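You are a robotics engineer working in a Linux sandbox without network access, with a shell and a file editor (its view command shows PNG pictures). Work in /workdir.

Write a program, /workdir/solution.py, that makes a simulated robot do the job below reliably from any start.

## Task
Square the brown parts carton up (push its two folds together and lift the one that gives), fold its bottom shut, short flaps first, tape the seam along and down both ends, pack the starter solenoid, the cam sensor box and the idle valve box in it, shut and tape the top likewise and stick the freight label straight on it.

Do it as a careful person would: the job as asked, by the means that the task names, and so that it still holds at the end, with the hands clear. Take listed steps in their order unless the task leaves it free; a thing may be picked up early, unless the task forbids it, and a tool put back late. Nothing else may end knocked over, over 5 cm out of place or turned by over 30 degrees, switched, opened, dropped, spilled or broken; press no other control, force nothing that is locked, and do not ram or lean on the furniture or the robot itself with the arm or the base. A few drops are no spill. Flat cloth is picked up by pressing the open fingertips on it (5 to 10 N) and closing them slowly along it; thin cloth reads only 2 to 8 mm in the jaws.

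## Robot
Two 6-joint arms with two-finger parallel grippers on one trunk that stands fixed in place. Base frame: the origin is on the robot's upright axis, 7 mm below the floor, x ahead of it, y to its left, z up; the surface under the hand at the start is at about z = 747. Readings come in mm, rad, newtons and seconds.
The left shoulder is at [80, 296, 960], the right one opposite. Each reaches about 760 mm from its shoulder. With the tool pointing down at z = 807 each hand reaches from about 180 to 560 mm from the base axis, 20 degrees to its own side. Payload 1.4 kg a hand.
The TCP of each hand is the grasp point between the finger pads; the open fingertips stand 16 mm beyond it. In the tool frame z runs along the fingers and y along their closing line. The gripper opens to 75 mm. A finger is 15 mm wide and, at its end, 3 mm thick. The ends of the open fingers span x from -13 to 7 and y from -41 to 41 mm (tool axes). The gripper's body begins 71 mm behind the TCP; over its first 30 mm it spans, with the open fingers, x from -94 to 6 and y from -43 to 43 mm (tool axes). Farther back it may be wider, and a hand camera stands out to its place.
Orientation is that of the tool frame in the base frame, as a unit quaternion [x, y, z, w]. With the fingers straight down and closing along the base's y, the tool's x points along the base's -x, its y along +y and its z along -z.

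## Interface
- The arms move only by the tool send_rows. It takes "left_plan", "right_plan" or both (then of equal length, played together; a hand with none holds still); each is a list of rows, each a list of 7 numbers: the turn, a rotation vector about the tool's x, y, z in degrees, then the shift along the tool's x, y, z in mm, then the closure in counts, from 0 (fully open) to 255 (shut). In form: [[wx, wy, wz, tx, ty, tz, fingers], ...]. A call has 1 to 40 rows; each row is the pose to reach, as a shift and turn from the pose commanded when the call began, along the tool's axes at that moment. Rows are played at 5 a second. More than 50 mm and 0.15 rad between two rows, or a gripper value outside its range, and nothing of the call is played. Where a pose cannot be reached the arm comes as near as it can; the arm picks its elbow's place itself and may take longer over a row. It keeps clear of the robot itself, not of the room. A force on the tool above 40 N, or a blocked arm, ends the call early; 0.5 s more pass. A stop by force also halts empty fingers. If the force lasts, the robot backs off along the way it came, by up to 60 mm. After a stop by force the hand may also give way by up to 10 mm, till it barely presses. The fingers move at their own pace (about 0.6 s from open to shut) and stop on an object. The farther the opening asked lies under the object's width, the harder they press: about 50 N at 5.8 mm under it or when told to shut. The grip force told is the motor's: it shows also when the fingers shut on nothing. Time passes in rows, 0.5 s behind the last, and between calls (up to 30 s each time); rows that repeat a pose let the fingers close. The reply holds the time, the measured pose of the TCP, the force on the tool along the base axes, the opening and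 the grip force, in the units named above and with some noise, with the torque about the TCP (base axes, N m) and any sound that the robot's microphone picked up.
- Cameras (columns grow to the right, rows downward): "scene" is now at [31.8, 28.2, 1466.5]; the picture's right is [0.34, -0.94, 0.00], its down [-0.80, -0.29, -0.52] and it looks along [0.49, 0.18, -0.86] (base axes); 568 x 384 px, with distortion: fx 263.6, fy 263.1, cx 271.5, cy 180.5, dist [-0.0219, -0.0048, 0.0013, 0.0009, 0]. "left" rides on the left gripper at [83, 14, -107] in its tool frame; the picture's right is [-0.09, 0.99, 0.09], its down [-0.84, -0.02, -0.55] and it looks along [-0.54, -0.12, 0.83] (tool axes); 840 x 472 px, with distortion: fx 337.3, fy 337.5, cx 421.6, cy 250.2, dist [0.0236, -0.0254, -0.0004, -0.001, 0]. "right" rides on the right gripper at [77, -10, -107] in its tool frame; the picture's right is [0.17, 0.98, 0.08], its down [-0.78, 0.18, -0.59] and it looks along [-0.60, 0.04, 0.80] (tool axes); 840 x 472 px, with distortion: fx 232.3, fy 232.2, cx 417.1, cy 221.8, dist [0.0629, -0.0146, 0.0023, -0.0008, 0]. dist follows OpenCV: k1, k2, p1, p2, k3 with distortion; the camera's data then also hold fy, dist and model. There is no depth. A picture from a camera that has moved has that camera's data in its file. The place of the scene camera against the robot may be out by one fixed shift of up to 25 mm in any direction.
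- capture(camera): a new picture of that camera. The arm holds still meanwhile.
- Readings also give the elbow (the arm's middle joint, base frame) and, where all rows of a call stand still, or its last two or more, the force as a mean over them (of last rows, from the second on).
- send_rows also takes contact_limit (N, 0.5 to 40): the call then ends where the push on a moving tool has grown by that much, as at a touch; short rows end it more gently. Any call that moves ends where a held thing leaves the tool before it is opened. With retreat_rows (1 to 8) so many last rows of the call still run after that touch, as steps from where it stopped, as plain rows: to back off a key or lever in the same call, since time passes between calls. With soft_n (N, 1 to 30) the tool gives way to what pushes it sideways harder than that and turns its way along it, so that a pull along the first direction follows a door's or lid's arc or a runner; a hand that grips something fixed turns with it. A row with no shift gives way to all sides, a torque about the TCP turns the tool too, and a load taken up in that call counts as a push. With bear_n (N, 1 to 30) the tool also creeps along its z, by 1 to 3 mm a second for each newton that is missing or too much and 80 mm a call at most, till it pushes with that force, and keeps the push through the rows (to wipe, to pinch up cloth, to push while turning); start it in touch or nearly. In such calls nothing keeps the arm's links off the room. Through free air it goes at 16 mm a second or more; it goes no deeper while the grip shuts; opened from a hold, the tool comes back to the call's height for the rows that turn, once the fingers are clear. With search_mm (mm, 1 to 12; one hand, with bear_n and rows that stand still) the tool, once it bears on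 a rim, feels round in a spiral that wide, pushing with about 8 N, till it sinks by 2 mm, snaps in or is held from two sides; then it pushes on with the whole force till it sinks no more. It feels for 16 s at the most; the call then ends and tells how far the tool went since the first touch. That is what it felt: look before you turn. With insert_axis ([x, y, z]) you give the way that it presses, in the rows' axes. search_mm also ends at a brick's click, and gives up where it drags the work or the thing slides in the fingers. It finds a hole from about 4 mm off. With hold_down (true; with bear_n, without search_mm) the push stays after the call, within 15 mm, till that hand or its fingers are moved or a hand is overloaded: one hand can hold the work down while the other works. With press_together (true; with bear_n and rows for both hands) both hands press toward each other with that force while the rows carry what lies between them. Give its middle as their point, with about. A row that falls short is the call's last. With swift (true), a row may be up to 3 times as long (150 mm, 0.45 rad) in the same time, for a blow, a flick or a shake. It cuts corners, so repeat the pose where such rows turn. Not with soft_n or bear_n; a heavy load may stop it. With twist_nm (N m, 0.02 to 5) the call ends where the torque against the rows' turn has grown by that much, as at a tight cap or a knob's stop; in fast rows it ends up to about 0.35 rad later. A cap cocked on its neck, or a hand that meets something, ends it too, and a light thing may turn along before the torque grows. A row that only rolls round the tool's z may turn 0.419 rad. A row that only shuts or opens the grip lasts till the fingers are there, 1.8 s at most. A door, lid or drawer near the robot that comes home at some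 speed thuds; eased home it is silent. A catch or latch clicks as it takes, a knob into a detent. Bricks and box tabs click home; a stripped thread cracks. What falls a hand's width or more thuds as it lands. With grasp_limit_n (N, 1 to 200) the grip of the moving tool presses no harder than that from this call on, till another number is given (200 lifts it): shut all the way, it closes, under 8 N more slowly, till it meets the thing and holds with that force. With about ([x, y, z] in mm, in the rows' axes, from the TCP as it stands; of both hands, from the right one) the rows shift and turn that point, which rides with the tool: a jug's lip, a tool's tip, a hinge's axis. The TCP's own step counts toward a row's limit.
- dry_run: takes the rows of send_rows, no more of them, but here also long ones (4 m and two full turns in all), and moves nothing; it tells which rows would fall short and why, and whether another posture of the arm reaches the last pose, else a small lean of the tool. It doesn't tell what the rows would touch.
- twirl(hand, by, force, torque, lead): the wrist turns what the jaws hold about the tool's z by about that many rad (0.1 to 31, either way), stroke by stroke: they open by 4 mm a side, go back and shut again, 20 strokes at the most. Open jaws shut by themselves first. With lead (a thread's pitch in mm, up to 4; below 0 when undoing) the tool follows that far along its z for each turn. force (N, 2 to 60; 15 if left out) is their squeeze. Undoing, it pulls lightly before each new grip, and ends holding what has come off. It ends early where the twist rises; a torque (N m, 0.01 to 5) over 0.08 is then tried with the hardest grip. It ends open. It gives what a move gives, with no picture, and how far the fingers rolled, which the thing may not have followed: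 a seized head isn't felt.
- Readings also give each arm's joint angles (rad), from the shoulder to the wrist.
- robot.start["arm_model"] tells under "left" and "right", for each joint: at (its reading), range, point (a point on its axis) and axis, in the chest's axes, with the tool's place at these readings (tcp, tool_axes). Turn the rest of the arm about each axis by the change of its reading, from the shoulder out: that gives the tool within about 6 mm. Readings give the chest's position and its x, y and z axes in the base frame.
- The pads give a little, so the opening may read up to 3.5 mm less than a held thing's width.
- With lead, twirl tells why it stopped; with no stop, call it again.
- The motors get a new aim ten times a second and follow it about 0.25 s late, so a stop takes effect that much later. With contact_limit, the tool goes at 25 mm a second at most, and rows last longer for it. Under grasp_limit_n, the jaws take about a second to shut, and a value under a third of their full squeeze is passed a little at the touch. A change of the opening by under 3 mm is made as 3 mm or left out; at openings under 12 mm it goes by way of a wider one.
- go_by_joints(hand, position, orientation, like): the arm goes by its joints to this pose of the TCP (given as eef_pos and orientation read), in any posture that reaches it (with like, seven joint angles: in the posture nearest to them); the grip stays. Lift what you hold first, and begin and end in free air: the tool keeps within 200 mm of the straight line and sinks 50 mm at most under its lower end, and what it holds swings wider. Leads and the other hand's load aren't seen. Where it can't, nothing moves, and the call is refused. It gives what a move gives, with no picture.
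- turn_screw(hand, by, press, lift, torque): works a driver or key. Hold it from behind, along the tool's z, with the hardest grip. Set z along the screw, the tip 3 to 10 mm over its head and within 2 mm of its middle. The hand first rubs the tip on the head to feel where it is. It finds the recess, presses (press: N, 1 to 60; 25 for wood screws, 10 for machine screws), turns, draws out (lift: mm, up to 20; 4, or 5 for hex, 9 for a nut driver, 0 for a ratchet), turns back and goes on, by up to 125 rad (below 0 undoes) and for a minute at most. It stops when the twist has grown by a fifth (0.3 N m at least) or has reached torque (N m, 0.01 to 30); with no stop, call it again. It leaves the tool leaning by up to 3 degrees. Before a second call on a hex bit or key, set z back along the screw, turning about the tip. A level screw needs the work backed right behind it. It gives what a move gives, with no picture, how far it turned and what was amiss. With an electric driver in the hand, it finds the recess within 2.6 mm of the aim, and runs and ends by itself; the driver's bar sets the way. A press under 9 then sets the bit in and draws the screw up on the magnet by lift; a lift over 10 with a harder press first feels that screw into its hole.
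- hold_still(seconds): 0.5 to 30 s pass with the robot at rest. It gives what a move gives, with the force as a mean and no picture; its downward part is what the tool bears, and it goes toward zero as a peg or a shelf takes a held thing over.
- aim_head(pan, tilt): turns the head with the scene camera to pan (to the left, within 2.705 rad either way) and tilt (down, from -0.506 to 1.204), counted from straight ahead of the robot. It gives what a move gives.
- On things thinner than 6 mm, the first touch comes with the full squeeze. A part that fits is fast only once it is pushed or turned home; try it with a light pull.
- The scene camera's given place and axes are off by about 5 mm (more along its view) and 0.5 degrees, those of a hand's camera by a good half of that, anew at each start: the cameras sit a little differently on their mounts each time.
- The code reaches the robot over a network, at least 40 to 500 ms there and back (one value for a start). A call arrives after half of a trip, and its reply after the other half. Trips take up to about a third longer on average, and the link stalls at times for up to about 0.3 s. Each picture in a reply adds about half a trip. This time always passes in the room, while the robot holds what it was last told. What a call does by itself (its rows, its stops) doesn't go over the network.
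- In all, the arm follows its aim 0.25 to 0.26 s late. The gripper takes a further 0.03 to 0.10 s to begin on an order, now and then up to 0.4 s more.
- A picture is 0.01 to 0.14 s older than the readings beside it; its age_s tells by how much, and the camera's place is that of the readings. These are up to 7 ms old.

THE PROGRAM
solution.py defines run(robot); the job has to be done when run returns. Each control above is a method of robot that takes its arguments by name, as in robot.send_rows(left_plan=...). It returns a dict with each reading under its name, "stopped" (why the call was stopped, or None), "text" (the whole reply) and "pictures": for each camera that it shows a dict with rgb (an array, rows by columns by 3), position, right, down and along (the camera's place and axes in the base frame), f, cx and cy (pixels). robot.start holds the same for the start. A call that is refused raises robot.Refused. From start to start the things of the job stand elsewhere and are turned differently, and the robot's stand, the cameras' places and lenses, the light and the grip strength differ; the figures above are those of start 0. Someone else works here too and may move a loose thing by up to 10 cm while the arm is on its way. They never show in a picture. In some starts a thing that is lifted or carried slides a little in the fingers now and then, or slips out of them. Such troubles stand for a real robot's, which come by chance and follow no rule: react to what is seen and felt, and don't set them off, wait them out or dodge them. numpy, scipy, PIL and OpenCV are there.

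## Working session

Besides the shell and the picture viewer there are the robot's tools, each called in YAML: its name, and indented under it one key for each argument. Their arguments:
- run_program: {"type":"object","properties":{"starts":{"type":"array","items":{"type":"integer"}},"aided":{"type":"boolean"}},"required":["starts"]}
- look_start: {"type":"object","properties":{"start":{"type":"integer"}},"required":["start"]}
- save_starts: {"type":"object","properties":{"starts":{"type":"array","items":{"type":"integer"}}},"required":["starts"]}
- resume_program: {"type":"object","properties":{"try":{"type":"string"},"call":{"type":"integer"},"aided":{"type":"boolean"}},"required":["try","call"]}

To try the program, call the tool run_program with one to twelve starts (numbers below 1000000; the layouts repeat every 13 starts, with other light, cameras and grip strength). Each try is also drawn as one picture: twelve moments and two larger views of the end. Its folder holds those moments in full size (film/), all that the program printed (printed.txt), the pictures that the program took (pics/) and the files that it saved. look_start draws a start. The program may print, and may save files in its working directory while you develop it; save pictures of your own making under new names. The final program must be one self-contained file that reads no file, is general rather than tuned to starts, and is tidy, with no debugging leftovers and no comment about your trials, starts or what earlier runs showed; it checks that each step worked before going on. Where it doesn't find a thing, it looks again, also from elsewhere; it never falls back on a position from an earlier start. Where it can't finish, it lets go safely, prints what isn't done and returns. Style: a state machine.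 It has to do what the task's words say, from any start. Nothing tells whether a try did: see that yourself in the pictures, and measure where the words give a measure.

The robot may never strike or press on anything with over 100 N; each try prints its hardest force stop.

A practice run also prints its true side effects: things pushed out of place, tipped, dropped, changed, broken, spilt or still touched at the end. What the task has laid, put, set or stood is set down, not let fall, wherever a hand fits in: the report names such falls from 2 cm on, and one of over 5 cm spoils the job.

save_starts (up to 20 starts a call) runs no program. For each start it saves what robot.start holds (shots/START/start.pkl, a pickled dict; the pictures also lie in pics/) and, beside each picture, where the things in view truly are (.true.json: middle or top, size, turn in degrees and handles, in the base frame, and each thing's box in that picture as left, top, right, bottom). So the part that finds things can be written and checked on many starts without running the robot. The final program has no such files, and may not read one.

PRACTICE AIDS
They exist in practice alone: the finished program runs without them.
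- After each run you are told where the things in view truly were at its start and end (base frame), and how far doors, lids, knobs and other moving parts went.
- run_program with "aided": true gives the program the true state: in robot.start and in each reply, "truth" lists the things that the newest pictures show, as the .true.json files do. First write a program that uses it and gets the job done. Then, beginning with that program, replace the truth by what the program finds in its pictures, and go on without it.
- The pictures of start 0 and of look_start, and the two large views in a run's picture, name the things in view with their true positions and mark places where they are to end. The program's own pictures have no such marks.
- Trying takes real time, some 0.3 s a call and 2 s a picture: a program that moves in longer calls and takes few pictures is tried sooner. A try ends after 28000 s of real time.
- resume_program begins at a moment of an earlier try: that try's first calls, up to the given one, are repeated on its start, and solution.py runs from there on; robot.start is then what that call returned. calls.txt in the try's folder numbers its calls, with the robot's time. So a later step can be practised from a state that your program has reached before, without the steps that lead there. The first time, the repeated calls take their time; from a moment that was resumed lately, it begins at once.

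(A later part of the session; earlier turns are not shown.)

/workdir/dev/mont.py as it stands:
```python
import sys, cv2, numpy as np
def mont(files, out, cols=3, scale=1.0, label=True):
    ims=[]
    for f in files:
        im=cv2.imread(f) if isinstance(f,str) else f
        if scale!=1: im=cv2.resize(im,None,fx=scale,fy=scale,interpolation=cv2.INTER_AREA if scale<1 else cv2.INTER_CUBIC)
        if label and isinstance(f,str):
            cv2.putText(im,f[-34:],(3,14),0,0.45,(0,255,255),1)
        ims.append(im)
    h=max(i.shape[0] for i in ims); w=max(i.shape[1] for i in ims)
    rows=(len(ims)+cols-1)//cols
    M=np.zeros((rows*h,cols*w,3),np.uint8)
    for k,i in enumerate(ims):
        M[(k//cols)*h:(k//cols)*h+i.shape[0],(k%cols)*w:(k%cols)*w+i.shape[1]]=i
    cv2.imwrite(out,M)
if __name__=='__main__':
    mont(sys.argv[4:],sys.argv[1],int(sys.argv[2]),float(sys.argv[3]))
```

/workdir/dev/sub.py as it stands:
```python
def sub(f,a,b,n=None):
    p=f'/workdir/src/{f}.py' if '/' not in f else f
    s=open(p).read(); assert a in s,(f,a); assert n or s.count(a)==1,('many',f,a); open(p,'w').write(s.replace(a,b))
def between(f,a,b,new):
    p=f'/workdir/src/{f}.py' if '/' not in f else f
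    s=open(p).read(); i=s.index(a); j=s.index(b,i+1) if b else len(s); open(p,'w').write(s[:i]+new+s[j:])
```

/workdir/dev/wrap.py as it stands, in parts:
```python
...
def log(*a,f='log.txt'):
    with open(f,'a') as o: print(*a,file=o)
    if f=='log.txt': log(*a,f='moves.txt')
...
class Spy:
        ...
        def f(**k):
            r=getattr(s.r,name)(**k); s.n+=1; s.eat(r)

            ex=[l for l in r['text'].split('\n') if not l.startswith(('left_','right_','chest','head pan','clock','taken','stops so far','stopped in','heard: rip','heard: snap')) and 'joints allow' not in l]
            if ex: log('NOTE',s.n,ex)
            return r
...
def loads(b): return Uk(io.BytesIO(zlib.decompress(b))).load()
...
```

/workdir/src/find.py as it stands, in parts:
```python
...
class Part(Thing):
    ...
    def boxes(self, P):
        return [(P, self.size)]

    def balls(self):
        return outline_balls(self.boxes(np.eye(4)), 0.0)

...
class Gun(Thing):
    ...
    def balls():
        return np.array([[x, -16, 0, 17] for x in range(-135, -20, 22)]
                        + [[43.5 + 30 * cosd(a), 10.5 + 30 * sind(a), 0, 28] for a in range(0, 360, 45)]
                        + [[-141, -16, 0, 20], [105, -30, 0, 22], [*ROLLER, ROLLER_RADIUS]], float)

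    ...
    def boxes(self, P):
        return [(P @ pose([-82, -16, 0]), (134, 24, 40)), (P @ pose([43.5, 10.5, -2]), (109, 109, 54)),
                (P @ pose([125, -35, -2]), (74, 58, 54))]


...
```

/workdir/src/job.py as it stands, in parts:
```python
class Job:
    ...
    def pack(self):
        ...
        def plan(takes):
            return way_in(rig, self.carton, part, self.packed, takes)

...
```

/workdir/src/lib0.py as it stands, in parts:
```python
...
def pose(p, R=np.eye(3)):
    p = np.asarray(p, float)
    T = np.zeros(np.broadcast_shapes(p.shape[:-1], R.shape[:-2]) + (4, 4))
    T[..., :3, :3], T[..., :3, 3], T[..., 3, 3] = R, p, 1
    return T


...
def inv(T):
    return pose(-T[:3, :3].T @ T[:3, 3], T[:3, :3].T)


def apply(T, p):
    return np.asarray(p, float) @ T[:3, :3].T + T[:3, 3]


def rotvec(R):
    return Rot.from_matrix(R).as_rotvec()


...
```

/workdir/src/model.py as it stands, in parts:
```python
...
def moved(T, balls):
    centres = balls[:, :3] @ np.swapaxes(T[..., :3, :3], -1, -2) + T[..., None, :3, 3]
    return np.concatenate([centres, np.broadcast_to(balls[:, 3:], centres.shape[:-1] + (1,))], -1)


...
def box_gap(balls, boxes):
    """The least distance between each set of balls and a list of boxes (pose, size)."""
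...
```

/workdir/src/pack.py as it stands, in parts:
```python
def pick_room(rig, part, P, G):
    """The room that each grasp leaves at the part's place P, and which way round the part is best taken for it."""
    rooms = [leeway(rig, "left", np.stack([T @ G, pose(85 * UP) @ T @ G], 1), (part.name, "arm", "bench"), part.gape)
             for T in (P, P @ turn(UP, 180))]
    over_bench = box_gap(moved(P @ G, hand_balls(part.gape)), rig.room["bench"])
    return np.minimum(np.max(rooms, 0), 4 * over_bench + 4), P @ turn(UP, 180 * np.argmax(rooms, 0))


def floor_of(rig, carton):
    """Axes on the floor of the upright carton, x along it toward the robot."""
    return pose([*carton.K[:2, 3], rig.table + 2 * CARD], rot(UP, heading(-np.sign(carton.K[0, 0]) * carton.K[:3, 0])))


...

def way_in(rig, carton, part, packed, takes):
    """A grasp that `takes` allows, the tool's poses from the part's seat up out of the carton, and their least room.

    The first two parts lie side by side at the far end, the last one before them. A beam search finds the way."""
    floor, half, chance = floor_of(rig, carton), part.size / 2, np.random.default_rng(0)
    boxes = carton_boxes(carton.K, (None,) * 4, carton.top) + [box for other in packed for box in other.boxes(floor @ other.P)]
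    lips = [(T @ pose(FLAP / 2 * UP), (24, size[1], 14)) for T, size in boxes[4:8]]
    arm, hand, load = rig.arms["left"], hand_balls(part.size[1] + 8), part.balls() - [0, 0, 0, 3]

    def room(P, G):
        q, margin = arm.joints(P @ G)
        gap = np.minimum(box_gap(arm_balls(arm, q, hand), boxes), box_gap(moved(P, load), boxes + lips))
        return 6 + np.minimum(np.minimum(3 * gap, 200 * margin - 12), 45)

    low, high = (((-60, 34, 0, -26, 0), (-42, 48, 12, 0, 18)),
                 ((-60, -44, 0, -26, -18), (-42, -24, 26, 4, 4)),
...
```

run_program:
  starts: [160,167]
  aided: true

```text
start 160: the program ran to its end; ended at 797 s after 301 calls; force stops 0; side effects: wj sensor box is still touched; picture: runs/133_start160/film.png
truly, at the start (base frame, mm): brown parts carton middle [457.0, -135.0, 747.0], turned -73.0 degrees; starter solenoid middle [523.0, 266.0, 768.0], turned 67.0 degrees; brown parts carton inside top [414.0, -147.0, 828.0], turned -73.0 degrees; cam sensor box middle [398.0, 67.0, 767.0], turned -36.0 degrees; idle valve box middle [515.0, 100.0, 772.0], turned -178.0 degrees; freight label middle [692.0, 113.0, 820.0], turned -83.0 degrees; brown parts carton left bottom flap middle [363.0, -126.0, 753.0], turned to 0.0 degrees (shut 90.0, open 0.0); brown parts carton front bottom flap middle [369.0, -161.0, 747.0], turned to 0.0 degrees (shut 90.0, open 0.0); brown parts carton left wall middle [447.0, -101.0, 753.0], turned to 2.0 degrees (shut 90.0, open 0.0); brown parts carton back bottom flap middle [415.0, -314.0, 756.0], turned to 0.0 degrees (shut 90.0, open 0.0); brown parts carton back wall middle [502.0, -288.0, 756.0], turned to 178.0 degrees (shut 90.0, open 0.0); brown parts carton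 left top flap middle [530.0, -76.0, 753.0], turned to 0.0 degrees (shut 90.0, open 0.0); brown parts carton front top flap middle [544.0, -109.0, 747.0], turned to 0.0 degrees (shut 90.0, open 0.0); brown parts carton back top flap middle [590.0, -262.0, 756.0], turned to 0.0 degrees (shut 90.0, open 0.0)
truly, at the end (base frame, mm): brown parts carton middle [404.0, -8.0, 797.0], turned -12.0 degrees; starter solenoid middle [423.0, -132.0, 774.0], turned -11.0 degrees; brown parts carton inside top [387.0, -88.0, 753.0], turned -12.0 degrees; cam sensor box middle [460.0, -79.0, 970.0], turned -37.0 degrees; idle valve box middle [515.0, 100.0, 772.0], turned -178.0 degrees; freight label middle [692.0, 113.0, 820.0], turned -83.0 degrees; brown parts carton right top flap middle [506.0, -112.0, 885.0], turned to -1.5 degrees (shut 90.0, open 0.0); brown parts carton front top flap middle [404.0, -8.0, 889.0], turned to -0.1 degrees (shut 90.0, open 0.0); brown parts carton back top flap middle [377.0, -168.0, 889.0], turned to 1.0 degrees (shut 90.0, open 0.0); brown parts carton right wall middle [504.0, -112.0, 797.0], turned to 87.6 degrees (shut 90.0, open 0.0); brown parts carton left top flap middle [276.0, -65.0, 885.0], turned to 0.0 degrees (shut 90.0, open 0.0); brown parts carton back wall middle [377.0, -169.0, 797.0], turned to 92.4 degrees (shut 90.0, open 0.0); brown parts carton right bottom flap middle [464.0, -105.0, 751.0], turned to 89.9 degrees (shut 90.0, open 0.0); brown parts carton front bottom flap middle [395.0, -48.0, 747.0], turned to 90.2 degrees (shut 90.0, open 0.0); brown parts carton back bottom flap middle [385.0, -129.0, 747.0], turned to 90.1 degrees (shut 90.0, open 0.0); brown parts carton left wall middle [276.0, -65.0,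 797.0], turned to 87.6 degrees (shut 90.0, open 0.0)
truly, parts that move: brown parts carton left bottom flap turns from 90 (shut) to 0 (open) degrees: 0 at the start, -5.6 to 153.2 on the way, 89.9 at the end; brown parts carton front bottom flap turns from 90 (shut) to 0 (open) degrees: 0 at the start, 0 to 90.3 on the way, 90.2 at the end; brown parts carton left wall turns from 90 (shut) to 0 (open) degrees: 2 at the start, 2 to 135 on the way, 87.6 at the end; brown parts carton back bottom flap turns from 90 (shut) to 0 (open) degrees: 0 at the start, -2.7 to 90.3 on the way, 90.1 at the end; brown parts carton back wall turns from 90 (shut) to 0 (open) degrees: 178 at the start, 45 to 178 on the way, 92.4 at the end; brown parts carton left top flap turns from 90 (shut) to 0 (open) degrees: 0 at the start, 0 to 0 on the way, 0 at the end; brown parts carton front top flap turns from 90 (shut) to 0 (open) degrees: 0 at the start, -0.1 to 3.5 on the way, -0.1 at the end; brown parts carton back top flap turns from 90 (shut) to 0 (open) degrees: 0 at the start, 0 to 1.5 on the way, 1 at the end
Trouble in packing the parts: the cam sensor box does not go down into the carton.
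Trouble in packing the parts: the cam sensor box does not go down into the carton.

start 167: the program ran to its end; ended at 779 s after 332 calls; force stops 0; side effects: none; picture: runs/133_start167/film.png
truly, at the start (base frame, mm): brown parts carton middle [411.0, -131.0, 740.0], turned -90.0 degrees; starter solenoid middle [385.0, 127.0, 763.0], turned -130.0 degrees; brown parts carton inside top [367.0, -130.0, 822.0], turned -90.0 degrees; cam sensor box middle [608.0, 79.0, 757.0], turned 121.0 degrees; idle valve box middle [451.0, 251.0, 762.0], turned -146.0 degrees; freight label middle [647.0, 199.0, 814.0], turned -113.0 degrees; brown parts carton front bottom flap middle [320.0, -130.0, 740.0], turned to 0.0 degrees (shut 90.0, open 0.0); brown parts carton left bottom flap middle [324.0, -95.0, 747.0], turned to 0.0 degrees (shut 90.0, open 0.0); brown parts carton back bottom flap middle [319.0, -290.0, 750.0], turned to 0.0 degrees (shut 90.0, open 0.0); brown parts carton left wall middle [412.0, -96.0, 747.0], turned to 2.0 degrees (shut 90.0, open 0.0); brown parts carton back wall middle [410.0, -291.0, 750.0], turned to 178.0 degrees (shut 90.0, open 0.0); brown parts carton left top flap middle [499.0, -96.0, 747.0], turned to 0.0 degrees (shut 90.0, open 0.0); brown parts carton front top flap middle [503.0, -131.0, 740.0], turned to 0.0 degrees (shut 90.0, open 0.0); brown parts carton back top flap middle [501.0, -291.0, 750.0], turned to 0.0 degrees (shut 90.0, open 0.0); label feeder middle [671.0, 189.0, 776.0], turned -113.0 degrees
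truly, at the end (base frame, mm): brown parts carton middle [413.0, -1.0, 791.0], turned -10.0 degrees; starter solenoid middle [435.0, -127.0, 769.0], turned -9.0 degrees; brown parts carton inside top [398.0, -81.0, 746.0], turned -10.0 degrees; cam sensor box middle [459.0, -47.0, 764.0], turned 170.0 degrees; idle valve box middle [330.0, -78.0, 769.0], turned 170.0 degrees; freight label middle [647.0, 199.0, 814.0], turned -113.0 degrees; red tape gun middle [443.0, -580.0, 767.0], turned 33.0 degrees
truly, parts that move: brown parts carton front bottom flap turns from 90 (shut) to 0 (open) degrees: 0 at the start, -1.5 to 90.3 on the way, 90.1 at the end; brown parts carton left bottom flap turns from 90 (shut) to 0 (open) degrees: 0 at the start, -5.6 to 156.4 on the way, 89.9 at the end; brown parts carton back bottom flap turns from 90 (shut) to 0 (open) degrees: 0 at the start, -2.6 to 90.3 on the way, 90.1 at the end; brown parts carton left wall turns from 90 (shut) to 0 (open) degrees: 2 at the start, 2 to 135 on the way, 87.6 at the end; brown parts carton back wall turns from 90 (shut) to 0 (open) degrees: 178 at the start, 45 to 178 on the way, 92.4 at the end; brown parts carton left top flap turns from 90 (shut) to 0 (open) degrees: 0 at the start, -1.7 to 0.6 on the way, -1.5 at the end; brown parts carton front top flap turns from 90 (shut) to 0 (open) degrees: 0 at the start, -0.2 to 1.9 on the way, -0.2 at the end; brown parts carton back top flap turns from 90 (shut) to 0 (open) degrees: 0 at the start, 0 to 3.7 on the way, 1 at the end
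Trouble in packing the parts: the idle valve box is not in the hand as it should be.
```

```bash
cd /workdir && for s in 160 167; do awk '/== [0-9]+ pack/{p=1} p' runs/133_start$s/moves.txt | grep -v -E "park|tow" | cut -c1-170 | head -60; done
```

```text
== 253 pack 0 657 s cpu 49
253 put_in [1 0 0]
  254 travel<fetch l[518 269 860] d[-1 0 0] r[0 0 0] F[-1 0 0] o72.2
255  confirm starter solenoid [519 271 69] [516 270 68] 1.03 0 T[523 266 768 67 0]
  256 descend<fetch l[517 269 778] d[2 0 3] r[0 0 0] F[-1 -1 0] o72.2
  257 fetch<put_in l[517 270 776] d[1 0 1] r[0 0 0] F[-1 0 0] o43.3
  258 fetch<put_in l[514 271 820] d[-2 1 -5] r[0 1 0] F[-1 0 -5] o43.3
  259 travel<reach_for_carton l[396 -120 977] d[-3 -1 1] r[0 0 0] F[-3 4 -6] o43.3
  261 put_in<pack l[416 -132 790] d[-1 0 2] r[0 0 0] F[-2 1 -5] o43.3
  262 let_go<put_in l[416 -131 788] d[-1 1 0] r[0 0 0] F[1 -1 1] o43.3
  263 let_go<put_in l[416 -131 788] d[-1 1 0] r[0 0 0] F[1 0 1] o54.2
  264 put_in<pack l[401 -117 974] d[1 1 -3] r[0 0 0] F[0 0 0] o54.2
266  seen 0 [378 -93 -7] d [0 0 0] 90 [0 0 0 0] [76] |  |[390 -13 797] y-8 t90
== 266 pack 0 694 s cpu 52
266 restage [16 0 0]
266  place restage [400 210 -33] 25
  267 travel<fetch l[396 70 859] d[0 -1 2] r[0 0 0] F[0 0 0] o71.4
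268  confirm cam sensor box [396 71 -33] [398 75 -30] 1.05 0.96 T[399 73 767 -31 0]
  269 descend<fetch l[398 75 774] d[0 -1 2] r[0 0 0] F[-1 0 0] o71.4
  270 fetch<restage l[398 75 774] d[1 -1 1] r[0 0 0] F[0 0 1] o48.0
  271 fetch<restage l[396 77 820] d[-1 1 -3] r[0 0 0] F[1 -1 -3] o48.0
  272 travel<restage l[399 209 811] d[-1 -1 -1] r[0 0 0] F[1 0 -3] o48.0
  273 restage<pack l[400 209 774] d[0 -1 2] r[0 0 0] F[-1 -1 0] o48.0
  274 let_go<restage l[400 209 773] d[0 -1 1] r[0 0 0] F[0 -1 0] o48.0
  275 let_go<restage l[400 209 773] d[0 -1 1] r[0 0 0] F[0 0 0] o74.9
  276 restage<pack l[400 209 832] d[0 -1 -1] r[0 0 0] F[0 -1 -1] o74.9
276 put_in [16 0 0]
  277 travel<fetch l[386 219 864] d[-1 1 0] r[0 0 0] F[-1 0 0] o71.0
278  confirm cam sensor box [400 210 -33] [396 212 -33] 1.06 0.91 T[402 209 767 -33 0]
  279 descend<fetch l[384 220 780] d[1 0 1] r[0 0 0] F[0 0 0] o71.0
  280 fetch<put_in l[383 221 778] d[0 0 0] r[0 0 0] F[0 0 1] o48.0
  281 fetch<put_in l[380 222 827] d[-2 1 -2] r[0 0 0] F[2 0 -2] o48.0
  282 travel<reach_for_carton l[440 -69 977] d[-1 0 5] r[0 0 0] F[-1 2 -1] o48.0
  284 put_in<pack l[431 -67 815] d[5 -5 24] r[-1 -3 1] F[-2 0 4] o47.6
  285 put_in<pack l[440 -69 969] d[-1 0 -4] r[0 1 0] F[1 -1 -1] o48.0
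!! 285 the cam sensor box does not go down into the carton @ put_in<pack<step<run
== 285 pack 1 749 s cpu 59
  286 withdraw<step l[440 -69 969] d[-1 0 -4] r[0 1 0] F[1 -1 -1] o48.0 r[163 -585 1004] d[1 2 1] r[0 0 0] F[0 1 -1] o0.0
  287 travel<withdraw l[383 219 824] d[1 -2 1] r[0 0 0] F[2 0 -1] o48.0
  288 withdraw<step l[395 213 797] d[12 -7 18] r[-2 -3 0] F[-2 -1 8] o48.0
  289 withdraw<step l[387 217 784] d[4 -3 5] r[-1 -1 0] F[0 0 0] o67.9
  290 back_off<withdraw l[369 229 872] d[-1 0 -2] r[0 0 0] F[-1 -1 -1] o67.9
292  locate cam sensor box [430 191 -32] 1.04 0.71 T[434 188 767 -33 0]
292  seen 0 [384 -90 -9] d [5 3 -2] 90 [0 0 0 0] [40] |  |[396 -11 797] y-10 t90
292 put_in [16 0 0]
  293 travel<fetch l[418 199 865] d[1 -1 1] r[0 0 0] F[0 0 0] o71.0
294  confirm cam sensor box [430 191 -32] [428 191 -33] 1.07 0.95 T[434 188 767 -33 0]
  295 descend<fetch l[416 199 780] d[1 0 2] r[0 0 0] F[1 0 0] o71.0
  296 fetch<put_in l[415 199 779] d[0 -1 0] r[0 0 0] F[0 -1 0] o48.0
  297 fetch<put_in l[413 200 827] d[-1 0 -2] r[0 0 0] F[1 1 -2] o48.0
  298 travel<reach_for_carton l[438 -73 973] d[-1 1 1] r[0 0 0] F[-2 4 -3] o48.0
  300 put_in<pack l[438 -65 815] d[6 -4 25] r[-1 -3 1] F[-3 2 4] o47.6
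  301 put_in<pack l[440 -73 968] d[0 1 -5] r[0 1 0] F[0 0 -2] o48.0
!! 301 the cam sensor box does not go down into the carton @ put_in<pack<step<run
END 301 pack 797 s cpu 62
== 264 pack 0 604 s cpu 41
264 put_in [1 0 0]
  265 travel<fetch l[378 134 858] d[0 2 1] r[0 0 0] F[0 2 0] o72.0
266  confirm starter solenoid [377 132 -129] [381 135 -130] 1.04 0 T[385 127 763 -130 0]
  267 descend<fetch l[382 135 773] d[0 -1 2] r[0 0 0] F[0 0 1] o72.0
  268 fetch<put_in l[381 135 771] d[-1 -1 0] r[0 0 0] F[-1 1 -1] o44.9
  269 fetch<put_in l[379 136 816] d[-3 0 -6] r[0 1 0] F[0 0 -5] o44.9
  270 travel<reach_for_carton l[426 -102 969] d[-6 3 -4] r[1 1 0] F[-4 5 -7] o44.9
  272 put_in<pack l[434 -115 786] d[-1 1 2] r[0 0 0] F[-1 1 -4] o44.9
  273 let_go<put_in l[434 -115 784] d[-1 2 0] r[0 0 0] F[1 -1 2] o44.9
  274 let_go<put_in l[434 -115 784] d[-1 1 0] r[0 0 0] F[0 1 0] o55.7
  275 put_in<pack l[431 -104 970] d[-1 0 -3] r[0 0 0] F[1 -1 0] o55.7
277  seen 0 [399 -75 -10] d [1 0 0] 90 [0 0 0 0] [75] |  |[413 -1 791] y-10 t90
== 277 pack 0 644 s cpu 44
277 restage [4 0 0]
277  place restage [400 150 121] 14
  278 travel<fetch l[617 71 851] d[0 0 0] r[0 0 0] F[0 0 1] o66.7
279  confirm cam sensor box [606 88 121] [605 87 121] 0.96 1.0 T[608 79 757 121 0]
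  280 descend<fetch l[615 70 771] d[0 0 4] r[0 0 0] F[0 0 0] o66.7
  281 fetch<restage l[614 70 766] d[-2 0 0] r[0 0 0] F[0 0 1] o41.3
  282 fetch<restage l[614 70 813] d[-1 1 -3] r[0 0 0] F[-5 2 0] o41.3
  283 travel<restage l[413 132 807] d[2 -1 0] r[0 0 0] F[1 -1 -1] o41.3
  284 restage<pack l[413 131 770] d[3 -2 3] r[0 -1 0] F[0 0 0] o41.3
  285 let_go<restage l[406 134 764] d[-4 1 -3] r[1 1 0] F[-1 0 -1] o41.3
  286 let_go<restage l[406 134 764] d[-4 1 -3] r[1 1 0] F[0 0 0] o71.3
  287 restage<pack l[408 133 823] d[-2 0 -3] r[0 0 0] F[0 0 0] o71.3
287 put_in [4 0 0]
  288 travel<fetch l[396 154 855] d[-2 0 -1] r[0 0 0] F[0 0 0] o67.2
289  confirm cam sensor box [400 150 121] [396 150 120] 0.95 1.0 T[400 143 757 120 0]
  290 descend<fetch l[394 154 773] d[0 0 2] r[0 0 0] F[0 0 1] o67.2
  291 fetch<put_in l[392 155 772] d[-2 1 0] r[0 0 0] F[0 0 0] o41.3
  292 fetch<put_in l[394 154 820] d[0 0 -1] r[0 0 0] F[0 0 -1] o41.3
  293 travel<reach_for_carton l[439 -52 975] d[1 -1 5] r[-1 -1 0] F[1 -2 1] o41.3
  295 put_in<pack l[449 -44 786] d[0 -2 3] r[0 0 0] F[-1 1 -1] o41.3
  296 let_go<put_in l[449 -44 785] d[-1 -1 2] r[0 0 0] F[1 -1 2] o41.3
  297 let_go<put_in l[447 -43 783] d[-2 0 0] r[0 0 0] F[-1 1 0] o52.3
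  298 put_in<pack l[437 -51 967] d[0 1 -3] r[0 1 0] F[-3 2 -2] o52.3
300  seen 0 [399 -75 -10] d [-1 0 0] 90 [0 0 0 0] [76] |  |[413 -1 791] y-10 t90
== 300 pack 0 700 s cpu 51
300 put_in [12 0 0]
  301 travel<fetch l[433 252 867] d[-2 1 -1] r[0 0 0] F[0 -1 0] o74.9
302  confirm idle valve box [445 258 -147] [445 259 -145] 0.94 0.95 T[451 251 762 -146 0]
  303 descend<fetch l[437 252 785] d[1 -1 2] r[0 0 0] F[-1 0 0] o74.9
  304 fetch<put_in l[435 252 782] d[-1 0 0] r[0 0 0] F[0 0 -1] o0.0
!! 304 the idle valve box is not in the hand as it should be @ check_held<fetch<put_in<pack
== 304 pack 1 717 s cpu 55
  305 withdraw<step l[435 252 782] d[-1 0 0] r[0 0 0] F[1 -1 0] o0.0 r[171 -574 1000] d[2 1 -2] r[0 0 0] F[1 -1 0] o0.0
  306 withdraw<step l[436 252 783] d[0 0 1] r[0 0 0] F[0 0 -1] o19.9
  307 back_off<withdraw l[440 254 874] d[-1 -2 -4] r[0 0 0] F[0 0 0] o19.9
309  locate idle valve box [499 187 33] 0.95 0.78 T[504 180 762 -146 0]
309  seen 0 [399 -75 -10] d [0 0 0] 90 [0 0 0 0] [30] |  |[413 -1 791] y-10 t90
309 restage [13 0 0]
309  place restage [400 210 33] 23
  310 travel<fetch l[498 186 860] d[-2 -1 1] r[0 0 -1] F[-1 0 0] o74.9
311  confirm idle valve box [499 187 33] [501 188 35] 0.94 0.91 T[504 180 762 -146 0]
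  312 descend<fetch l[501 187 777] d[0 -1 3] r[0 0 0] F[-1 1 1] o74.9
  313 fetch<restage l[501 188 775] d[0 -1 2] r[0 0 0] F[0 -1 2] o50.9
  314 fetch<restage l[498 188 818] d[-2 0 -6] r[0 1 0] F[-1 0 -2] o50.9
  315 travel<restage l[398 211 812] d[-2 1 -2] r[0 1 0] F[2 0 -1] o50.9
  316 restage<pack l[398 211 775] d[-2 1 1] r[0 0 0] F[-1 0 -2] o50.9
```

```bash
cd /workdir && cat dev/pre.py; grep -n "def outline_balls" -A12 src/*.py; grep -n "^LENGTH\|^CARD\|LENGTH, WIDTH, HEIGHT" src/model.py | head; ls runs/133_start160 | tr '\n' ' '; cat > /tmp/t.py <<'EOF'
exec(open('/workdir/dev/pre.py').read())
np.set_printoptions(precision=1,suppress=True,linewidth=170)
job=loads(open('/workdir/runs/133_start160/ck_292.pkl','rb').read())['job']; rig=job.rig
part=job.parts[1]
G,way,room=way_in(rig,job.carton,part,job.packed,lambda G: pick_room(rig, part, part.P, G)[0])
F=floor_of(rig,job.carton); print(room,part.size,G)
for T in way:
    P=inv(F)@T@inv(G); c=apply(P,part.balls()[:,:3])
    k=np.argmin(c[:,0]); print(P[:3,3],np.degrees(rotvec(P[:3,:3])),'far',c[k],'ymin',c[:,1].min().round(1),'zmin',c[:,2].min().round(1))
EOF
python3 /tmp/t.py
```

```text
import os,json,glob,sys,time
for _f in ['src/'+m for m in 'lib0 vis0 rig calib model plan see find fold tape turn pack top label job'.split()]: exec(compile(open(f'/workdir/{_f}.py').read(),f'/workdir/{_f}.py','exec'))
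_w=open('/workdir/dev/wrap.py').read()
exec(compile(_w if 'WRAP' in globals() else _w.split("@around(Rig,'play')")[0],'/workdir/dev/wrap.py','exec'))
sys.path.insert(0,'/workdir/dev')
from mont import mont
LAY=pickle.load(open('/workdir/dev/lay.pkl','rb')); LS=[0,1,2,3,4,5,6,7,9,10,11,12]
def load(f):
    d=json.load(open(f[:-4]+'.json')); d['rgb']=cv2.imread(f)[...,::-1]; return View(d)
def loadsnap(f):
    v=View.__new__(View); v.__dict__.update(pickle.load(open(f[:-4]+'.pkl','rb'))); v.rgb=cv2.imread(f)[...,::-1].copy(); return v
def overlay(view,solids,scale=2,col=(0,255,255),im=None):
    if im is None: im=cv2.resize(view.rgb[...,::-1],None,fx=scale,fy=scale,interpolation=cv2.INTER_CUBIC)
    for p in view.project(np.concatenate(solids)[:,0]): cv2.circle(im,tuple(np.round((p+.5)*scale-.5).astype(int).tolist()),int(scale>2),col,-1)
    return im
def world(s):
    """job with things found from the data run 078"""
    d=pickle.load(open(f'/workdir/runs/078_start{s}/ck_cal.pkl','rb'))
    class R: start=pickle.load(open('/workdir/shots/8/start.pkl','rb')); Refused=KeyboardInterrupt
    job=Job(R); rig=job.rig
    for h in HANDS: rig.arms[h].__dict__.update(d['rig']['arms'][h])
    for k in ('reading','scene_error','table'): setattr(rig,k,d['rig'][k])
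    rig.room=fixtures(rig.table)
    p=np.concatenate(pickle.load(open('/workdir/dev/inl.pkl','rb'))[s]); p=p[cKDTree(p).query_ball_point(p,35,return_length=True)>=5][:,:2]+rig.scene_error[:2]; rig.outline=cv2.convexHull(p.astype(np.float32))
    v=loadsnap(glob.glob(f'/workdir/runs/078_start{s}/s_*_m.png')[0]); rig.look=lambda camera='scene':v
    job.state=job.find_things(); del rig.look
    return job
def rundir(r,s=None): return sorted(glob.glob(f'/workdir/runs/{r:03d}_start{"*" if s is None else s}'))[0]
def at(r,s,n):
    """job and view at call n of a run"""
    D=rundir(r,s); d=loads(open((glob.glob(f'{D}/v_{n:03d}.pkl')+glob.glob(f'{D}/ck_{n:03d}.pkl'))[0],'rb').read()); job=d['job']; job.truth=d['truth']; v=None
    if hasattr(job.rig,'last_view'):
        cam,T=job.rig.last_view; ns=sorted(int(f[-7:-4]) for f in glob.glob(f'{D}/v_*.pkl')); pics=sorted(glob.glob(f'{D}/pics/*.png'))
        v=load(pics[ns.index(n)-len(ns)]); v.T=T; job.rig.look=lambda camera='scene':v
    return job,job.rig,v
def P3(P): return I([*P[:2,3],heading(P[:3,0])])
_world=world
def world(s): return loads(open('/workdir/runs/079_start8/ck_046.pkl','rb').read())['job'] if s==8 else _world(s)
src/model.py:114:def outline_balls(boxes, radius=4.0):
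src/model.py-115-    points = np.concatenate(box_edges(boxes))[::4, 0]
src/model.py-116-    return np.column_stack([points, np.full(len(points), radius)])
8:LENGTH, WIDTH, HEIGHT, FLAP, CARD = 230.0, 160.0, 101.0, 80.0, 3.5
calls.txt ck_000.pkl ck_045.pkl ck_046.pkl ck_056.pkl ck_064.pkl ck_077.pkl ck_088.pkl ck_098.pkl ck_117.pkl ck_127.pkl ck_147.pkl ck_158.pkl ck_168.pkl ck_174.pkl ck_184.pkl ck_190.pkl ck_232.pkl ck_233.pkl ck_242.pkl ck_252.pkl ck_253.pkl ck_266.pkl ck_285.pkl ck_292.pkl ck_301.pkl film film.png log.txt moves.txt pics printed.txt solution.py standoff.txt v_046.pkl v_048.pkl v_056.pkl v_059.pkl v_064.pkl v_067.pkl v_077.pkl v_079.pkl v_088.pkl v_090.pkl v_098.pkl v_100.pkl v_105.pkl v_117.pkl v_119.pkl v_127.pkl v_129.pkl v_134.pkl v_147.pkl v_149.pkl v_158.pkl v_160.pkl v_168.pkl v_170.pkl v_174.pkl v_176.pkl v_184.pkl v_186.pkl v_190.pkl v_192.pkl v_196.pkl v_198.pkl v_203.pkl v_232.pkl v_233.pkl v_234.pkl v_237.pkl v_242.pkl v_245.pkl v_252.pkl v_253.pkl v_255.pkl v_260.pkl v_266.pkl v_268.pkl v_278.pkl v_283.pkl v_292.pkl v_294.pkl v_299.pkl 9.412474082680774 [104.   46.8  41.6] [[ 0.9  0.  -0.4 16. ]
 [ 0.  -1.   0.   0. ]
 [-0.4  0.  -0.9  9.8]
 [ 0.   0.   0.   1. ]]
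[-59.3 -37.5  26.2] [-15.1   0.4  -2.9] far [-112.6  -61.9   15.4] ymin -67.7 zmin 0.0
[-66.  -37.8  39.7] [-14.3   4.5  -2.6] far [-120.1  -61.9   32.4] ymin -68.0 zmin 10.7
[-72.9 -36.7  53.2] [-13.2   9.3   0.1] far [-127.6  -35.2   40.3] ymin -65.0 zmin 20.2
[-77.3 -33.9  66.7] [-12.7  12.4  -0.6] far [-132.6  -31.3   56.7] ymin -62.8 zmin 31.3
[-81.2 -30.   80.2] [-10.1  15.3  -0.1] far [-136.9  -26.8   73.1] ymin -57.8 zmin 43.2
[-78.3 -26.3  93.7] [-8.6 10.9  0.1] far [-133.3  -23.3   82.5] ymin -53.2 zmin 60.6
[-77.8 -27.9 107.2] [-7.3  8.6  0.8] far [-132.4  -25.3   93.8] ymin -53.9 zmin 76.4
[-77.1 -26.6 120.7] [-7.2 10.1 -0.7] far [-132.   -42.5  111.3] ymin -53.5 zmin 88.7
[-81.8 -32.3 134.2] [-4.9  9.1  0.7] far [-136.5  -28.9  121.5] ymin -57.7 zmin 103.8
[-77.9 -30.5 147.7] [-7.5 13.1 -0.8] far [-133.3  -26.1  138.5] ymin -57.6 zmin 113.2
[-82.5 -30.1 161.2] [-8.3 17.1 -1.4] far [-138.4  -45.1  158.8] ymin -58.2 zmin 123.4
[-83.5 -31.  174.7] [-7.9 16.2 -1.4] far [-139.3  -46.1  171.3] ymin -58.9 zmin 137.7
[-77.3 -27.6 188.2] [-9.7 20.5 -1. ] far [-133.3  -23.1  186.1] ymin -56.1 zmin 147.5
[-73.2 -27.8 201.7] [-9.2 22.  -1.5] far [-129.2  -22.6  201. ] ymin -56.6 zmin 160.1
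[-71.2 -24.8 215.2] [-9.1 23.1 -1. ] far [-127.2  -20.   215.6] ymin -53.3 zmin 172.8
```

```bash
cd /workdir && grep -n "def hinge" -A32 src/model.py; grep -n "def box_gap" -A12 src/*.py; grep -n "def box_edges" -A14 src/*.py; cat > dev/wayin.py <<'EOF'
exec(open('/workdir/dev/pre.py').read())
import re
np.set_printoptions(precision=1,suppress=True,linewidth=170)
for r in sys.argv[1:]:
  for D in sorted(glob.glob(f'/workdir/runs/{r}_start*')):
    out=[];done=set()
    for n in re.findall(r'^== (\d+) pack',open(D+'/log.txt').read(),re.M):
        puts=[int(x) for x in re.findall(r'^(\d+) put_in',open(D+'/log.txt').read(),re.M) if int(x)>=int(n)]
        if not puts: continue
        m=max(int(f[-7:-4]) for f in glob.glob(D+'/ck_*.pkl') if int(f[-7:-4])<=puts[0])
        job=loads(open(f'{D}/ck_{m:03d}.pkl','rb').read())['job']; rig=job.rig; k=len(job.packed)
        if k in done: continue
        done.add(k); part=job.parts[k]
        G,way,room=way_in(rig,job.carton,part,job.packed,lambda G: np.full(len(G),99))
        P=inv(floor_of(rig,job.carton))@way@inv(G); c=np.array([apply(p,part.balls()[:,:3]) for p in P])
        o=np.maximum(np.abs(c[...,0])-115,np.abs(c[...,1])-80)
        out.append(f"{k}: s{part.scale:.2f} room {room:5.1f} thru {o[c[...,2]<178].max():5.1f} lip {o[(c[...,2]>160)&(c[...,2]<185)].max():5.1f}")
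    print(D[-3:],' | '.join(out),flush=True)
EOF
python3 dev/wayin.py 133 127 124
```

```text
63:def hinge(K, side, end=1, square=90.0):
64-    """A flap's hinge: x points out of the wall, z along the unfolded flap."""
65-    return wall(K, side, square) @ turn(X, 90 - 90 * end) @ pose([0, 0, HEIGHT / 2 - (0 if side % 2 else CARD)])
66-
67-
68-def carton_boxes(K, upper=(0, 0, 0, 0), lower=(0, 0, 0, 0), square=90.0):
69-    """The walls and flaps of the carton about its middle K (x along the seam), the flaps folded by those angles."""
70-    boxes = [(wall(K, side, square), (CARD, (WIDTH, LENGTH)[side % 2], HEIGHT)) for side in range(4)]
71-    return boxes + [(hinge(K, side, end, square) @ turn(Y, -angles[side]) @ pose([0, 0, FLAP / 2]),
72-                     (CARD, (WIDTH, LENGTH)[side % 2] - 6, FLAP))
73-                    for end, angles in ((1, upper), (-1, lower)) for side in range(4) if angles[side] is not None]
74-
75-
76-def lying(table, x, y, yaw, square):
77-    """The middle of a carton that lies on its front wall, whose middle is at x, y, the bottom toward the robot."""
78-    return (pose([x, y, table + CARD / 2], rot(UP, yaw) @ rot(X, 90))
79-            @ pose([WIDTH / 2 * cosd(square), WIDTH / 2 * sind(square) + 2, 0]))
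80-
81-
82-class Carton:
83-    """The carton's middle K, the angle between its walls, and how far its bottom and top flaps are folded."""
84-
85-    def __init__(self, K, square=90.0, bottom=(0, 0, 0, 0), top=(0, 0, 0, 0)):
86-        self.K, self.square, self.bottom, self.top = K, square, np.array(bottom, float), np.array(top, float)
87-
88-    def boxes(self, K=None):
89-        return carton_boxes(self.K if K is None else K, self.bottom, self.top, self.square)
90-
91-    def shifted(self, x, y, yaw):
92-        return pose(self.K[:3, 3] + [x, y, 0], rot(UP, yaw) @ self.K[:3, :3])
93-
94-    def placed(self, x, y, yaw):
95-        """Its pose at x, y, turned the short way till its seam runs along yaw."""
src/model.py:40:def box_gap(balls, boxes):
src/model.py-41-    """The least distance between each set of balls and a list of boxes (pose, size)."""
src/model.py-42-    gap = np.full(balls.shape[:-2], 1e3)
src/model.py-43-    for T, size in boxes:
src/model.py-44-        d = np.abs(apply(inv(T), balls[..., :3])) - np.asarray(size) / 2
src/model.py-45-        d = np.sqrt((np.maximum(d, 0) ** 2).sum(-1)) + np.minimum(d.max(-1), 0)
src/model.py-46-        gap = np.minimum(gap, (d - balls[..., 3]).min(-1))
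src/model.py-47-    return gap
src/model.py-48-
src/model.py-49-
src/model.py-50-def ball_gap(balls, others):
src/model.py-51-    a, b = balls[..., :3], others[..., :3]
src/model.py-52-    squares = (a * a).sum(-1)[..., None] + (b * b).sum(-1)[..., None, :] - 2 * a @ np.swapaxes(b, -1, -2)
src/see.py:57:def box_edges(boxes):
src/see.py-58-    return [apply(T, EDGE_POINTS * size) for T, size in boxes]
src/see.py-59-
src/see.py-60-
src/see.py-61-def drum_edges(T, radius, length):
src/see.py-62-    """Edge points of a cylinder along the z axis of T."""
src/see.py-63-    def at(angle, s):
src/see.py-64-        return radius * cosd(angle), radius * sind(angle), s * length
src/see.py-65-    rims = [[at(a, s), at(a + 3, s)] for a in range(0, 360, 15) for s in (-0.5, 0.5)]
src/see.py-66-    sides = [[at(a, s), at(a, s + 0.03)] for a in range(0, 360, 20) for s in np.linspace(-0.4, 0.4, 6)]
src/see.py-67-    return apply(T, np.array(rims + sides))
src/see.py-68-
src/see.py-69-
src/see.py-70-def outline_matches(view, likely, solids, reach):
src/see.py-71-    """For the edge points on the solids' outline: their numbers, normals and the nearest step in the map."""
160 0: s1.04 room  15.2 thru  -5.3 lip -23.9 | 1: s1.05 room  10.0 thru  26.1 lip  26.1
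167 0: s1.03 room  15.2 thru  -5.9 lip -23.3 | 1: s0.96 room  12.5 thru  -4.1 lip -22.1 | 2: s0.94 room   3.3 thru  -6.9 lip -26.0
146 0: s0.96 room  14.1 thru  -6.6 lip -21.3 | 1: s1.03 room  15.9 thru  -4.7 lip -23.8 | 2: s1.01 room   5.3 thru  -6.3 lip -24.7
147 0: s1.04 room  15.2 thru  -5.1 lip -22.8 | 1: s1.06 room  10.2 thru  25.5 lip  25.5 | 2: s1.05 room   7.5 thru  -5.6 lip -24.6
148 
149 0: s1.03 room  15.2 thru  -6.1 lip -23.5 | 1: s1.01 room  13.4 thru  -1.8 lip -24.1 | 2: s1.03 room   7.8 thru  -3.3 lip -23.3
150 0: s0.99 room  15.2 thru  -7.8 lip -22.3 | 1: s1.03 room  15.9 thru -17.4 lip -30.1 | 2: s1.02 room   6.8 thru  -3.3 lip -24.7
151 0: s1.00 room  14.1 thru  -3.4 lip -21.3 | 1: s0.99 room   8.8 thru  -3.3 lip -22.7 | 2: s0.99 room   3.8 thru  -4.8 lip -23.6
152 0: s0.95 room  15.2 thru  -5.7 lip -25.3 | 1: s1.05 room  16.1 thru  -2.7 lip -21.4 | 2: s1.04 room   6.9 thru  -5.6 lip -26.8
153 0: s0.96 room  15.2 thru  -4.9 lip -25.0 | 1: s0.98 room  15.7 thru  -3.8 lip -26.3 | 2: s0.96 room   3.5 thru  -6.2 lip -27.5
154 0: s1.06 room  14.3 thru  -5.6 lip -22.1 | 1: s0.96 room  14.4 thru  -8.5 lip -25.1 | 2: s0.92 room   3.3 thru -10.1 lip -23.3
155 0: s0.97 room  14.1 thru  -6.0 lip -25.3 | 1: s0.96 room  12.9 thru  -2.5 lip -23.5 | 2: s0.98 room   3.6 thru  -5.2 lip -23.4
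156 0: s1.05 room  15.2 thru  -5.1 lip -22.8 | 1: s0.92 room  13.7 thru  -4.0 lip -23.1 | 2: s0.91 room   3.5 thru -12.9 lip -23.0
157 0: s1.02 room  15.2 thru  -5.8 lip -22.6 | 1: s1.00 room  12.3 thru  -4.3 lip -28.5 | 2: s1.02 room   6.6 thru  -3.3 lip -24.3
134 0: s1.04 room  15.2 thru  -5.3 lip -24.3 | 1: s1.05 room  13.9 thru  -3.0 lip -26.3 | 2: s1.06 room   7.1 thru  -8.5 lip -21.2
135 0: s0.97 room  15.2 thru  -4.5 lip -27.3 | 1: s0.92 room  15.0 thru  -6.1 lip -23.3 | 2: s0.96 room   3.5 thru  -6.2 lip -21.8
136 0: s1.05 room  15.2 thru  -5.1 lip -23.1 | 1: s1.01 room  11.7 thru  -1.5 lip -24.3 | 2: s1.02 room   6.5 thru  -3.3 lip -25.6
137 0: s0.99 room  15.2 thru -10.9 lip -22.0 | 1: s1.04 room  17.2 thru -11.0 lip -24.0 | 2: s1.02 room   7.5 thru  -3.3 lip -23.6
138 0: s1.01 room  15.2 thru  -4.7 lip -22.9 | 1: s0.98 room   7.6 thru  -4.8 lip -21.0 | 2: s0.99 room   3.5 thru  -4.8 lip -22.7
139 0: s0.96 room  14.1 thru  -4.4 lip -23.9 | 1: s1.05 room  16.9 thru -17.5 lip -29.5 | 2: s1.04 room   6.7 thru  -5.6 lip -25.3
140 0: s0.98 room  15.2 thru  -4.2 lip -23.0 | 1: s1.00 room  15.0 thru  -4.1 lip -24.5 | 2: s0.96 room   3.4 thru  -5.4 lip -23.5
141 0: s1.04 room  15.2 thru  -6.8 lip -23.8 | 1: s0.95 room  14.8 thru  -6.9 lip -22.3 | 2: s0.92 room   3.4 thru  -6.2 lip -23.8
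142 0: s0.99 room  14.1 thru  -3.8 lip -22.6 | 1: s0.96 room  14.2 thru  -3.9 lip -25.0 | 2: s0.99 room   3.7 thru  -4.8 lip -26.3
143 0: s1.08 room  14.1 thru  -4.3 lip -20.6 | 1: s0.93 room  13.2 thru  -4.7 lip -26.4 | 2: s0.92 room   3.1 thru  -3.5 lip -25.4
144 0: s1.02 room  15.2 thru  -6.0 lip -22.6 | 1: s1.00 room  14.0 thru  -5.7 lip -24.9 | 2: s1.02 room   6.6 thru  -3.3 lip -23.0
145 0: s1.00 room  15.2 thru  -3.6 lip -24.4 | 1: s0.97 room  15.3 thru  -3.3 lip -26.4 | 2: s0.96 room   3.6 thru  -8.3 lip -23.4
```

```bash
cd /workdir && cat > /tmp/e.py <<'EOF'
exec(open('/workdir/dev/sub.py').read())
sub('pack','''    arm, hand, load = rig.arms["left"]''','''    outside = [(T @ pose(30 * X), 60 * X + size) for T, size in boxes[:8]] + boxes[8:] + lips
    arm, hand, load = rig.arms["left"]''')
sub('pack','box_gap(moved(P, load), boxes + lips))','box_gap(moved(P, load), outside))')
sub('pack','def way_in(rig, carton, part, packed, takes):','def way_in(rig, carton, part, packed, takes, attempt=0):')
sub('pack','np.random.default_rng(0)','np.random.default_rng(attempt)')
sub('job','way_in(rig, self.carton, part, self.packed, takes)','way_in(rig, self.carton, part, self.packed, takes, self.tries)')
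sub('pack','    outside = [','    barred = [')
sub('pack','box_gap(moved(P, load), outside))','box_gap(moved(P, load), barred))')
EOF
python3 /tmp/e.py; python3 dev/wayin.py 133 127 124; python3 - <<'EOF'
import cv2,numpy as np
ims=[]
for n in (304,309,327,336,343,349):
    im=cv2.imread(f'/workdir/runs/130_start167/pics/{n:03d}_scene.png')[70:270,130:370]
    im=cv2.resize(im,None,fx=1.6,fy=1.6,interpolation=cv2.INTER_CUBIC); im=(255*(im/255.)**0.7).astype(np.uint8); cv2.putText(im,str(n),(5,20),0,.7,(0,0,255),2); ims.append(im)
cv2.imwrite('/tmp/a.png',np.vstack([np.hstack(ims[i:i+3]) for i in range(0,len(ims),3)]))
EOF
```

```text
160 0: s1.04 room  15.2 thru  -5.3 lip -23.9 | 1: s1.05 room  12.7 thru  -5.3 lip -23.0
167 0: s1.03 room  15.2 thru  -5.9 lip -23.3 | 1: s0.96 room  12.5 thru  -4.1 lip -22.1 | 2: s0.94 room   3.3 thru  -6.9 lip -26.0
146 0: s0.96 room  14.1 thru  -6.6 lip -21.3 | 1: s1.03 room  15.9 thru  -4.7 lip -23.8 | 2: s1.01 room   5.3 thru  -6.3 lip -24.7
147 0: s1.04 room  15.2 thru  -5.1 lip -22.8 | 1: s1.06 room  11.5 thru -10.7 lip -26.2 | 2: s1.05 room   7.5 thru  -5.6 lip -24.6
148 
149 0: s1.03 room  15.2 thru  -6.1 lip -23.5 | 1: s1.01 room  13.4 thru  -1.8 lip -24.1 | 2: s1.03 room   7.8 thru  -3.3 lip -23.3
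150 0: s0.99 room  15.2 thru  -7.8 lip -22.3 | 1: s1.03 room  15.9 thru -17.4 lip -30.1 | 2: s1.02 room   6.8 thru  -3.3 lip -24.7
151 0: s1.00 room  14.1 thru  -3.4 lip -21.3 | 1: s0.99 room   8.8 thru  -3.3 lip -22.7 | 2: s0.99 room   3.8 thru  -4.8 lip -23.6
152 0: s0.95 room  15.2 thru  -5.7 lip -25.3 | 1: s1.05 room  16.1 thru  -2.7 lip -21.4 | 2: s1.04 room   6.9 thru  -5.6 lip -26.8
153 0: s0.96 room  15.2 thru  -4.9 lip -25.0 | 1: s0.98 room  15.7 thru  -3.8 lip -26.3 | 2: s0.96 room   3.5 thru  -6.2 lip -27.5
154 0: s1.06 room  14.3 thru  -5.6 lip -22.1 | 1: s0.96 room  14.4 thru  -8.5 lip -25.1 | 2: s0.92 room   3.3 thru -10.1 lip -23.3
155 0: s0.97 room  14.1 thru  -6.0 lip -25.3 | 1: s0.96 room  12.9 thru  -2.5 lip -23.5 | 2: s0.98 room   3.6 thru  -5.2 lip -23.4
156 0: s1.05 room  15.2 thru  -5.1 lip -22.8 | 1: s0.92 room  13.7 thru  -4.0 lip -23.1 | 2: s0.91 room   3.5 thru -12.9 lip -23.0
157 0: s1.02 room  15.2 thru  -5.8 lip -22.6 | 1: s1.00 room  12.3 thru  -4.3 lip -28.5 | 2: s1.02 room   6.6 thru  -3.3 lip -24.3
134 0: s1.04 room  15.2 thru  -5.3 lip -24.3 | 1: s1.05 room   9.3 thru  -5.5 lip -21.9 | 2: s1.06 room   7.1 thru  -8.5 lip -21.2
135 0: s0.97 room  15.2 thru  -4.5 lip -27.3 | 1: s0.92 room  15.0 thru  -6.1 lip -23.3 | 2: s0.96 room   3.5 thru  -6.2 lip -21.8
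136 0: s1.05 room  15.2 thru  -5.1 lip -23.1 | 1: s1.01 room  11.7 thru  -1.5 lip -24.3 | 2: s1.02 room   6.5 thru  -3.3 lip -25.6
137 0: s0.99 room  15.2 thru -10.9 lip -22.0 | 1: s1.04 room  17.2 thru -11.0 lip -24.0 | 2: s1.02 room   7.5 thru  -3.3 lip -23.6
138 0: s1.01 room  15.2 thru  -4.7 lip -22.9 | 1: s0.98 room   7.6 thru  -4.8 lip -21.0 | 2: s0.99 room   3.5 thru  -4.8 lip -22.7
139 0: s0.96 room  14.1 thru  -4.4 lip -23.9 | 1: s1.05 room  16.9 thru -17.5 lip -29.5 | 2: s1.04 room   6.7 thru  -5.6 lip -25.3
140 0: s0.98 room  15.2 thru  -4.2 lip -23.0 | 1: s1.00 room  15.0 thru  -4.1 lip -24.5 | 2: s0.96 room   3.4 thru  -5.4 lip -23.5
141 0: s1.04 room  15.2 thru  -6.8 lip -23.8 | 1: s0.95 room  14.8 thru  -6.9 lip -22.3 | 2: s0.92 room   3.4 thru  -6.2 lip -23.8
142 0: s0.99 room  14.1 thru  -3.8 lip -22.6 | 1: s0.96 room  14.2 thru  -3.9 lip -25.0 | 2: s0.99 room   3.7 thru  -4.8 lip -26.3
143 0: s1.08 room  14.1 thru  -4.3 lip -20.6 | 1: s0.93 room  13.2 thru  -4.7 lip -26.4 | 2: s0.92 room   3.1 thru  -3.5 lip -25.4
144 0: s1.02 room  15.2 thru  -6.0 lip -22.6 | 1: s1.00 room  14.0 thru  -5.7 lip -24.9 | 2: s1.02 room   6.6 thru  -3.3 lip -23.0
145 0: s1.00 room  15.2 thru  -3.6 lip -24.4 | 1: s0.97 room  15.3 thru  -3.3 lip -26.4 | 2: s0.96 room   3.6 thru  -8.3 lip -23.4
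```

View /tmp/a.png

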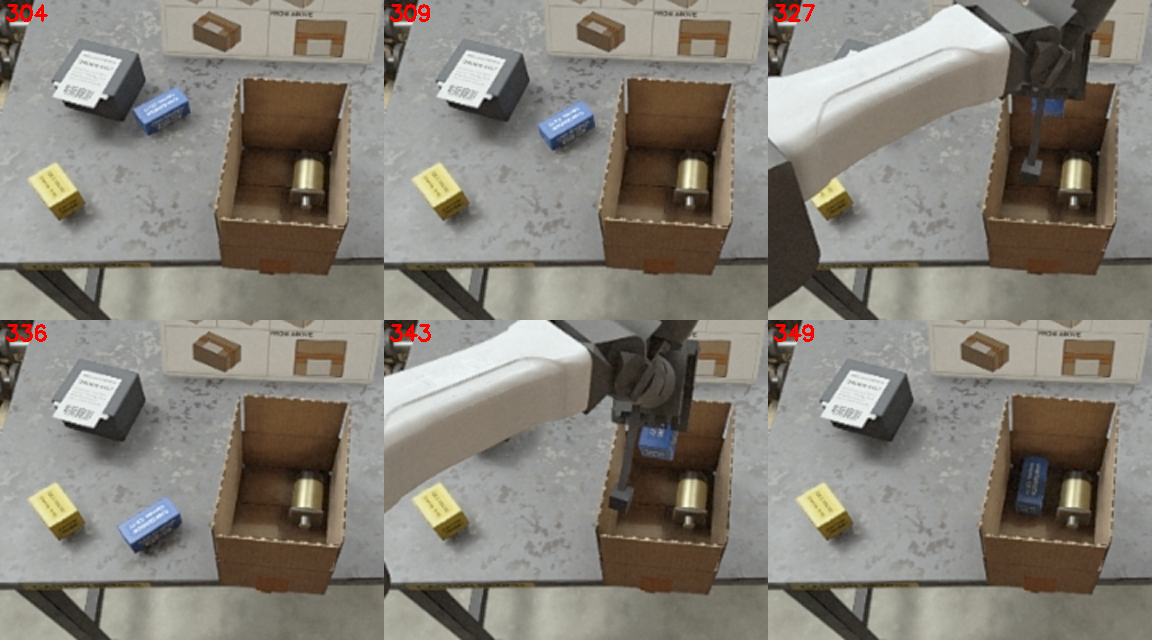

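```bash
cd /workdir && ./mk runs/133_start160/ck_266.pkl UNTIL=fold_top_short
```

```text
(no output)
```

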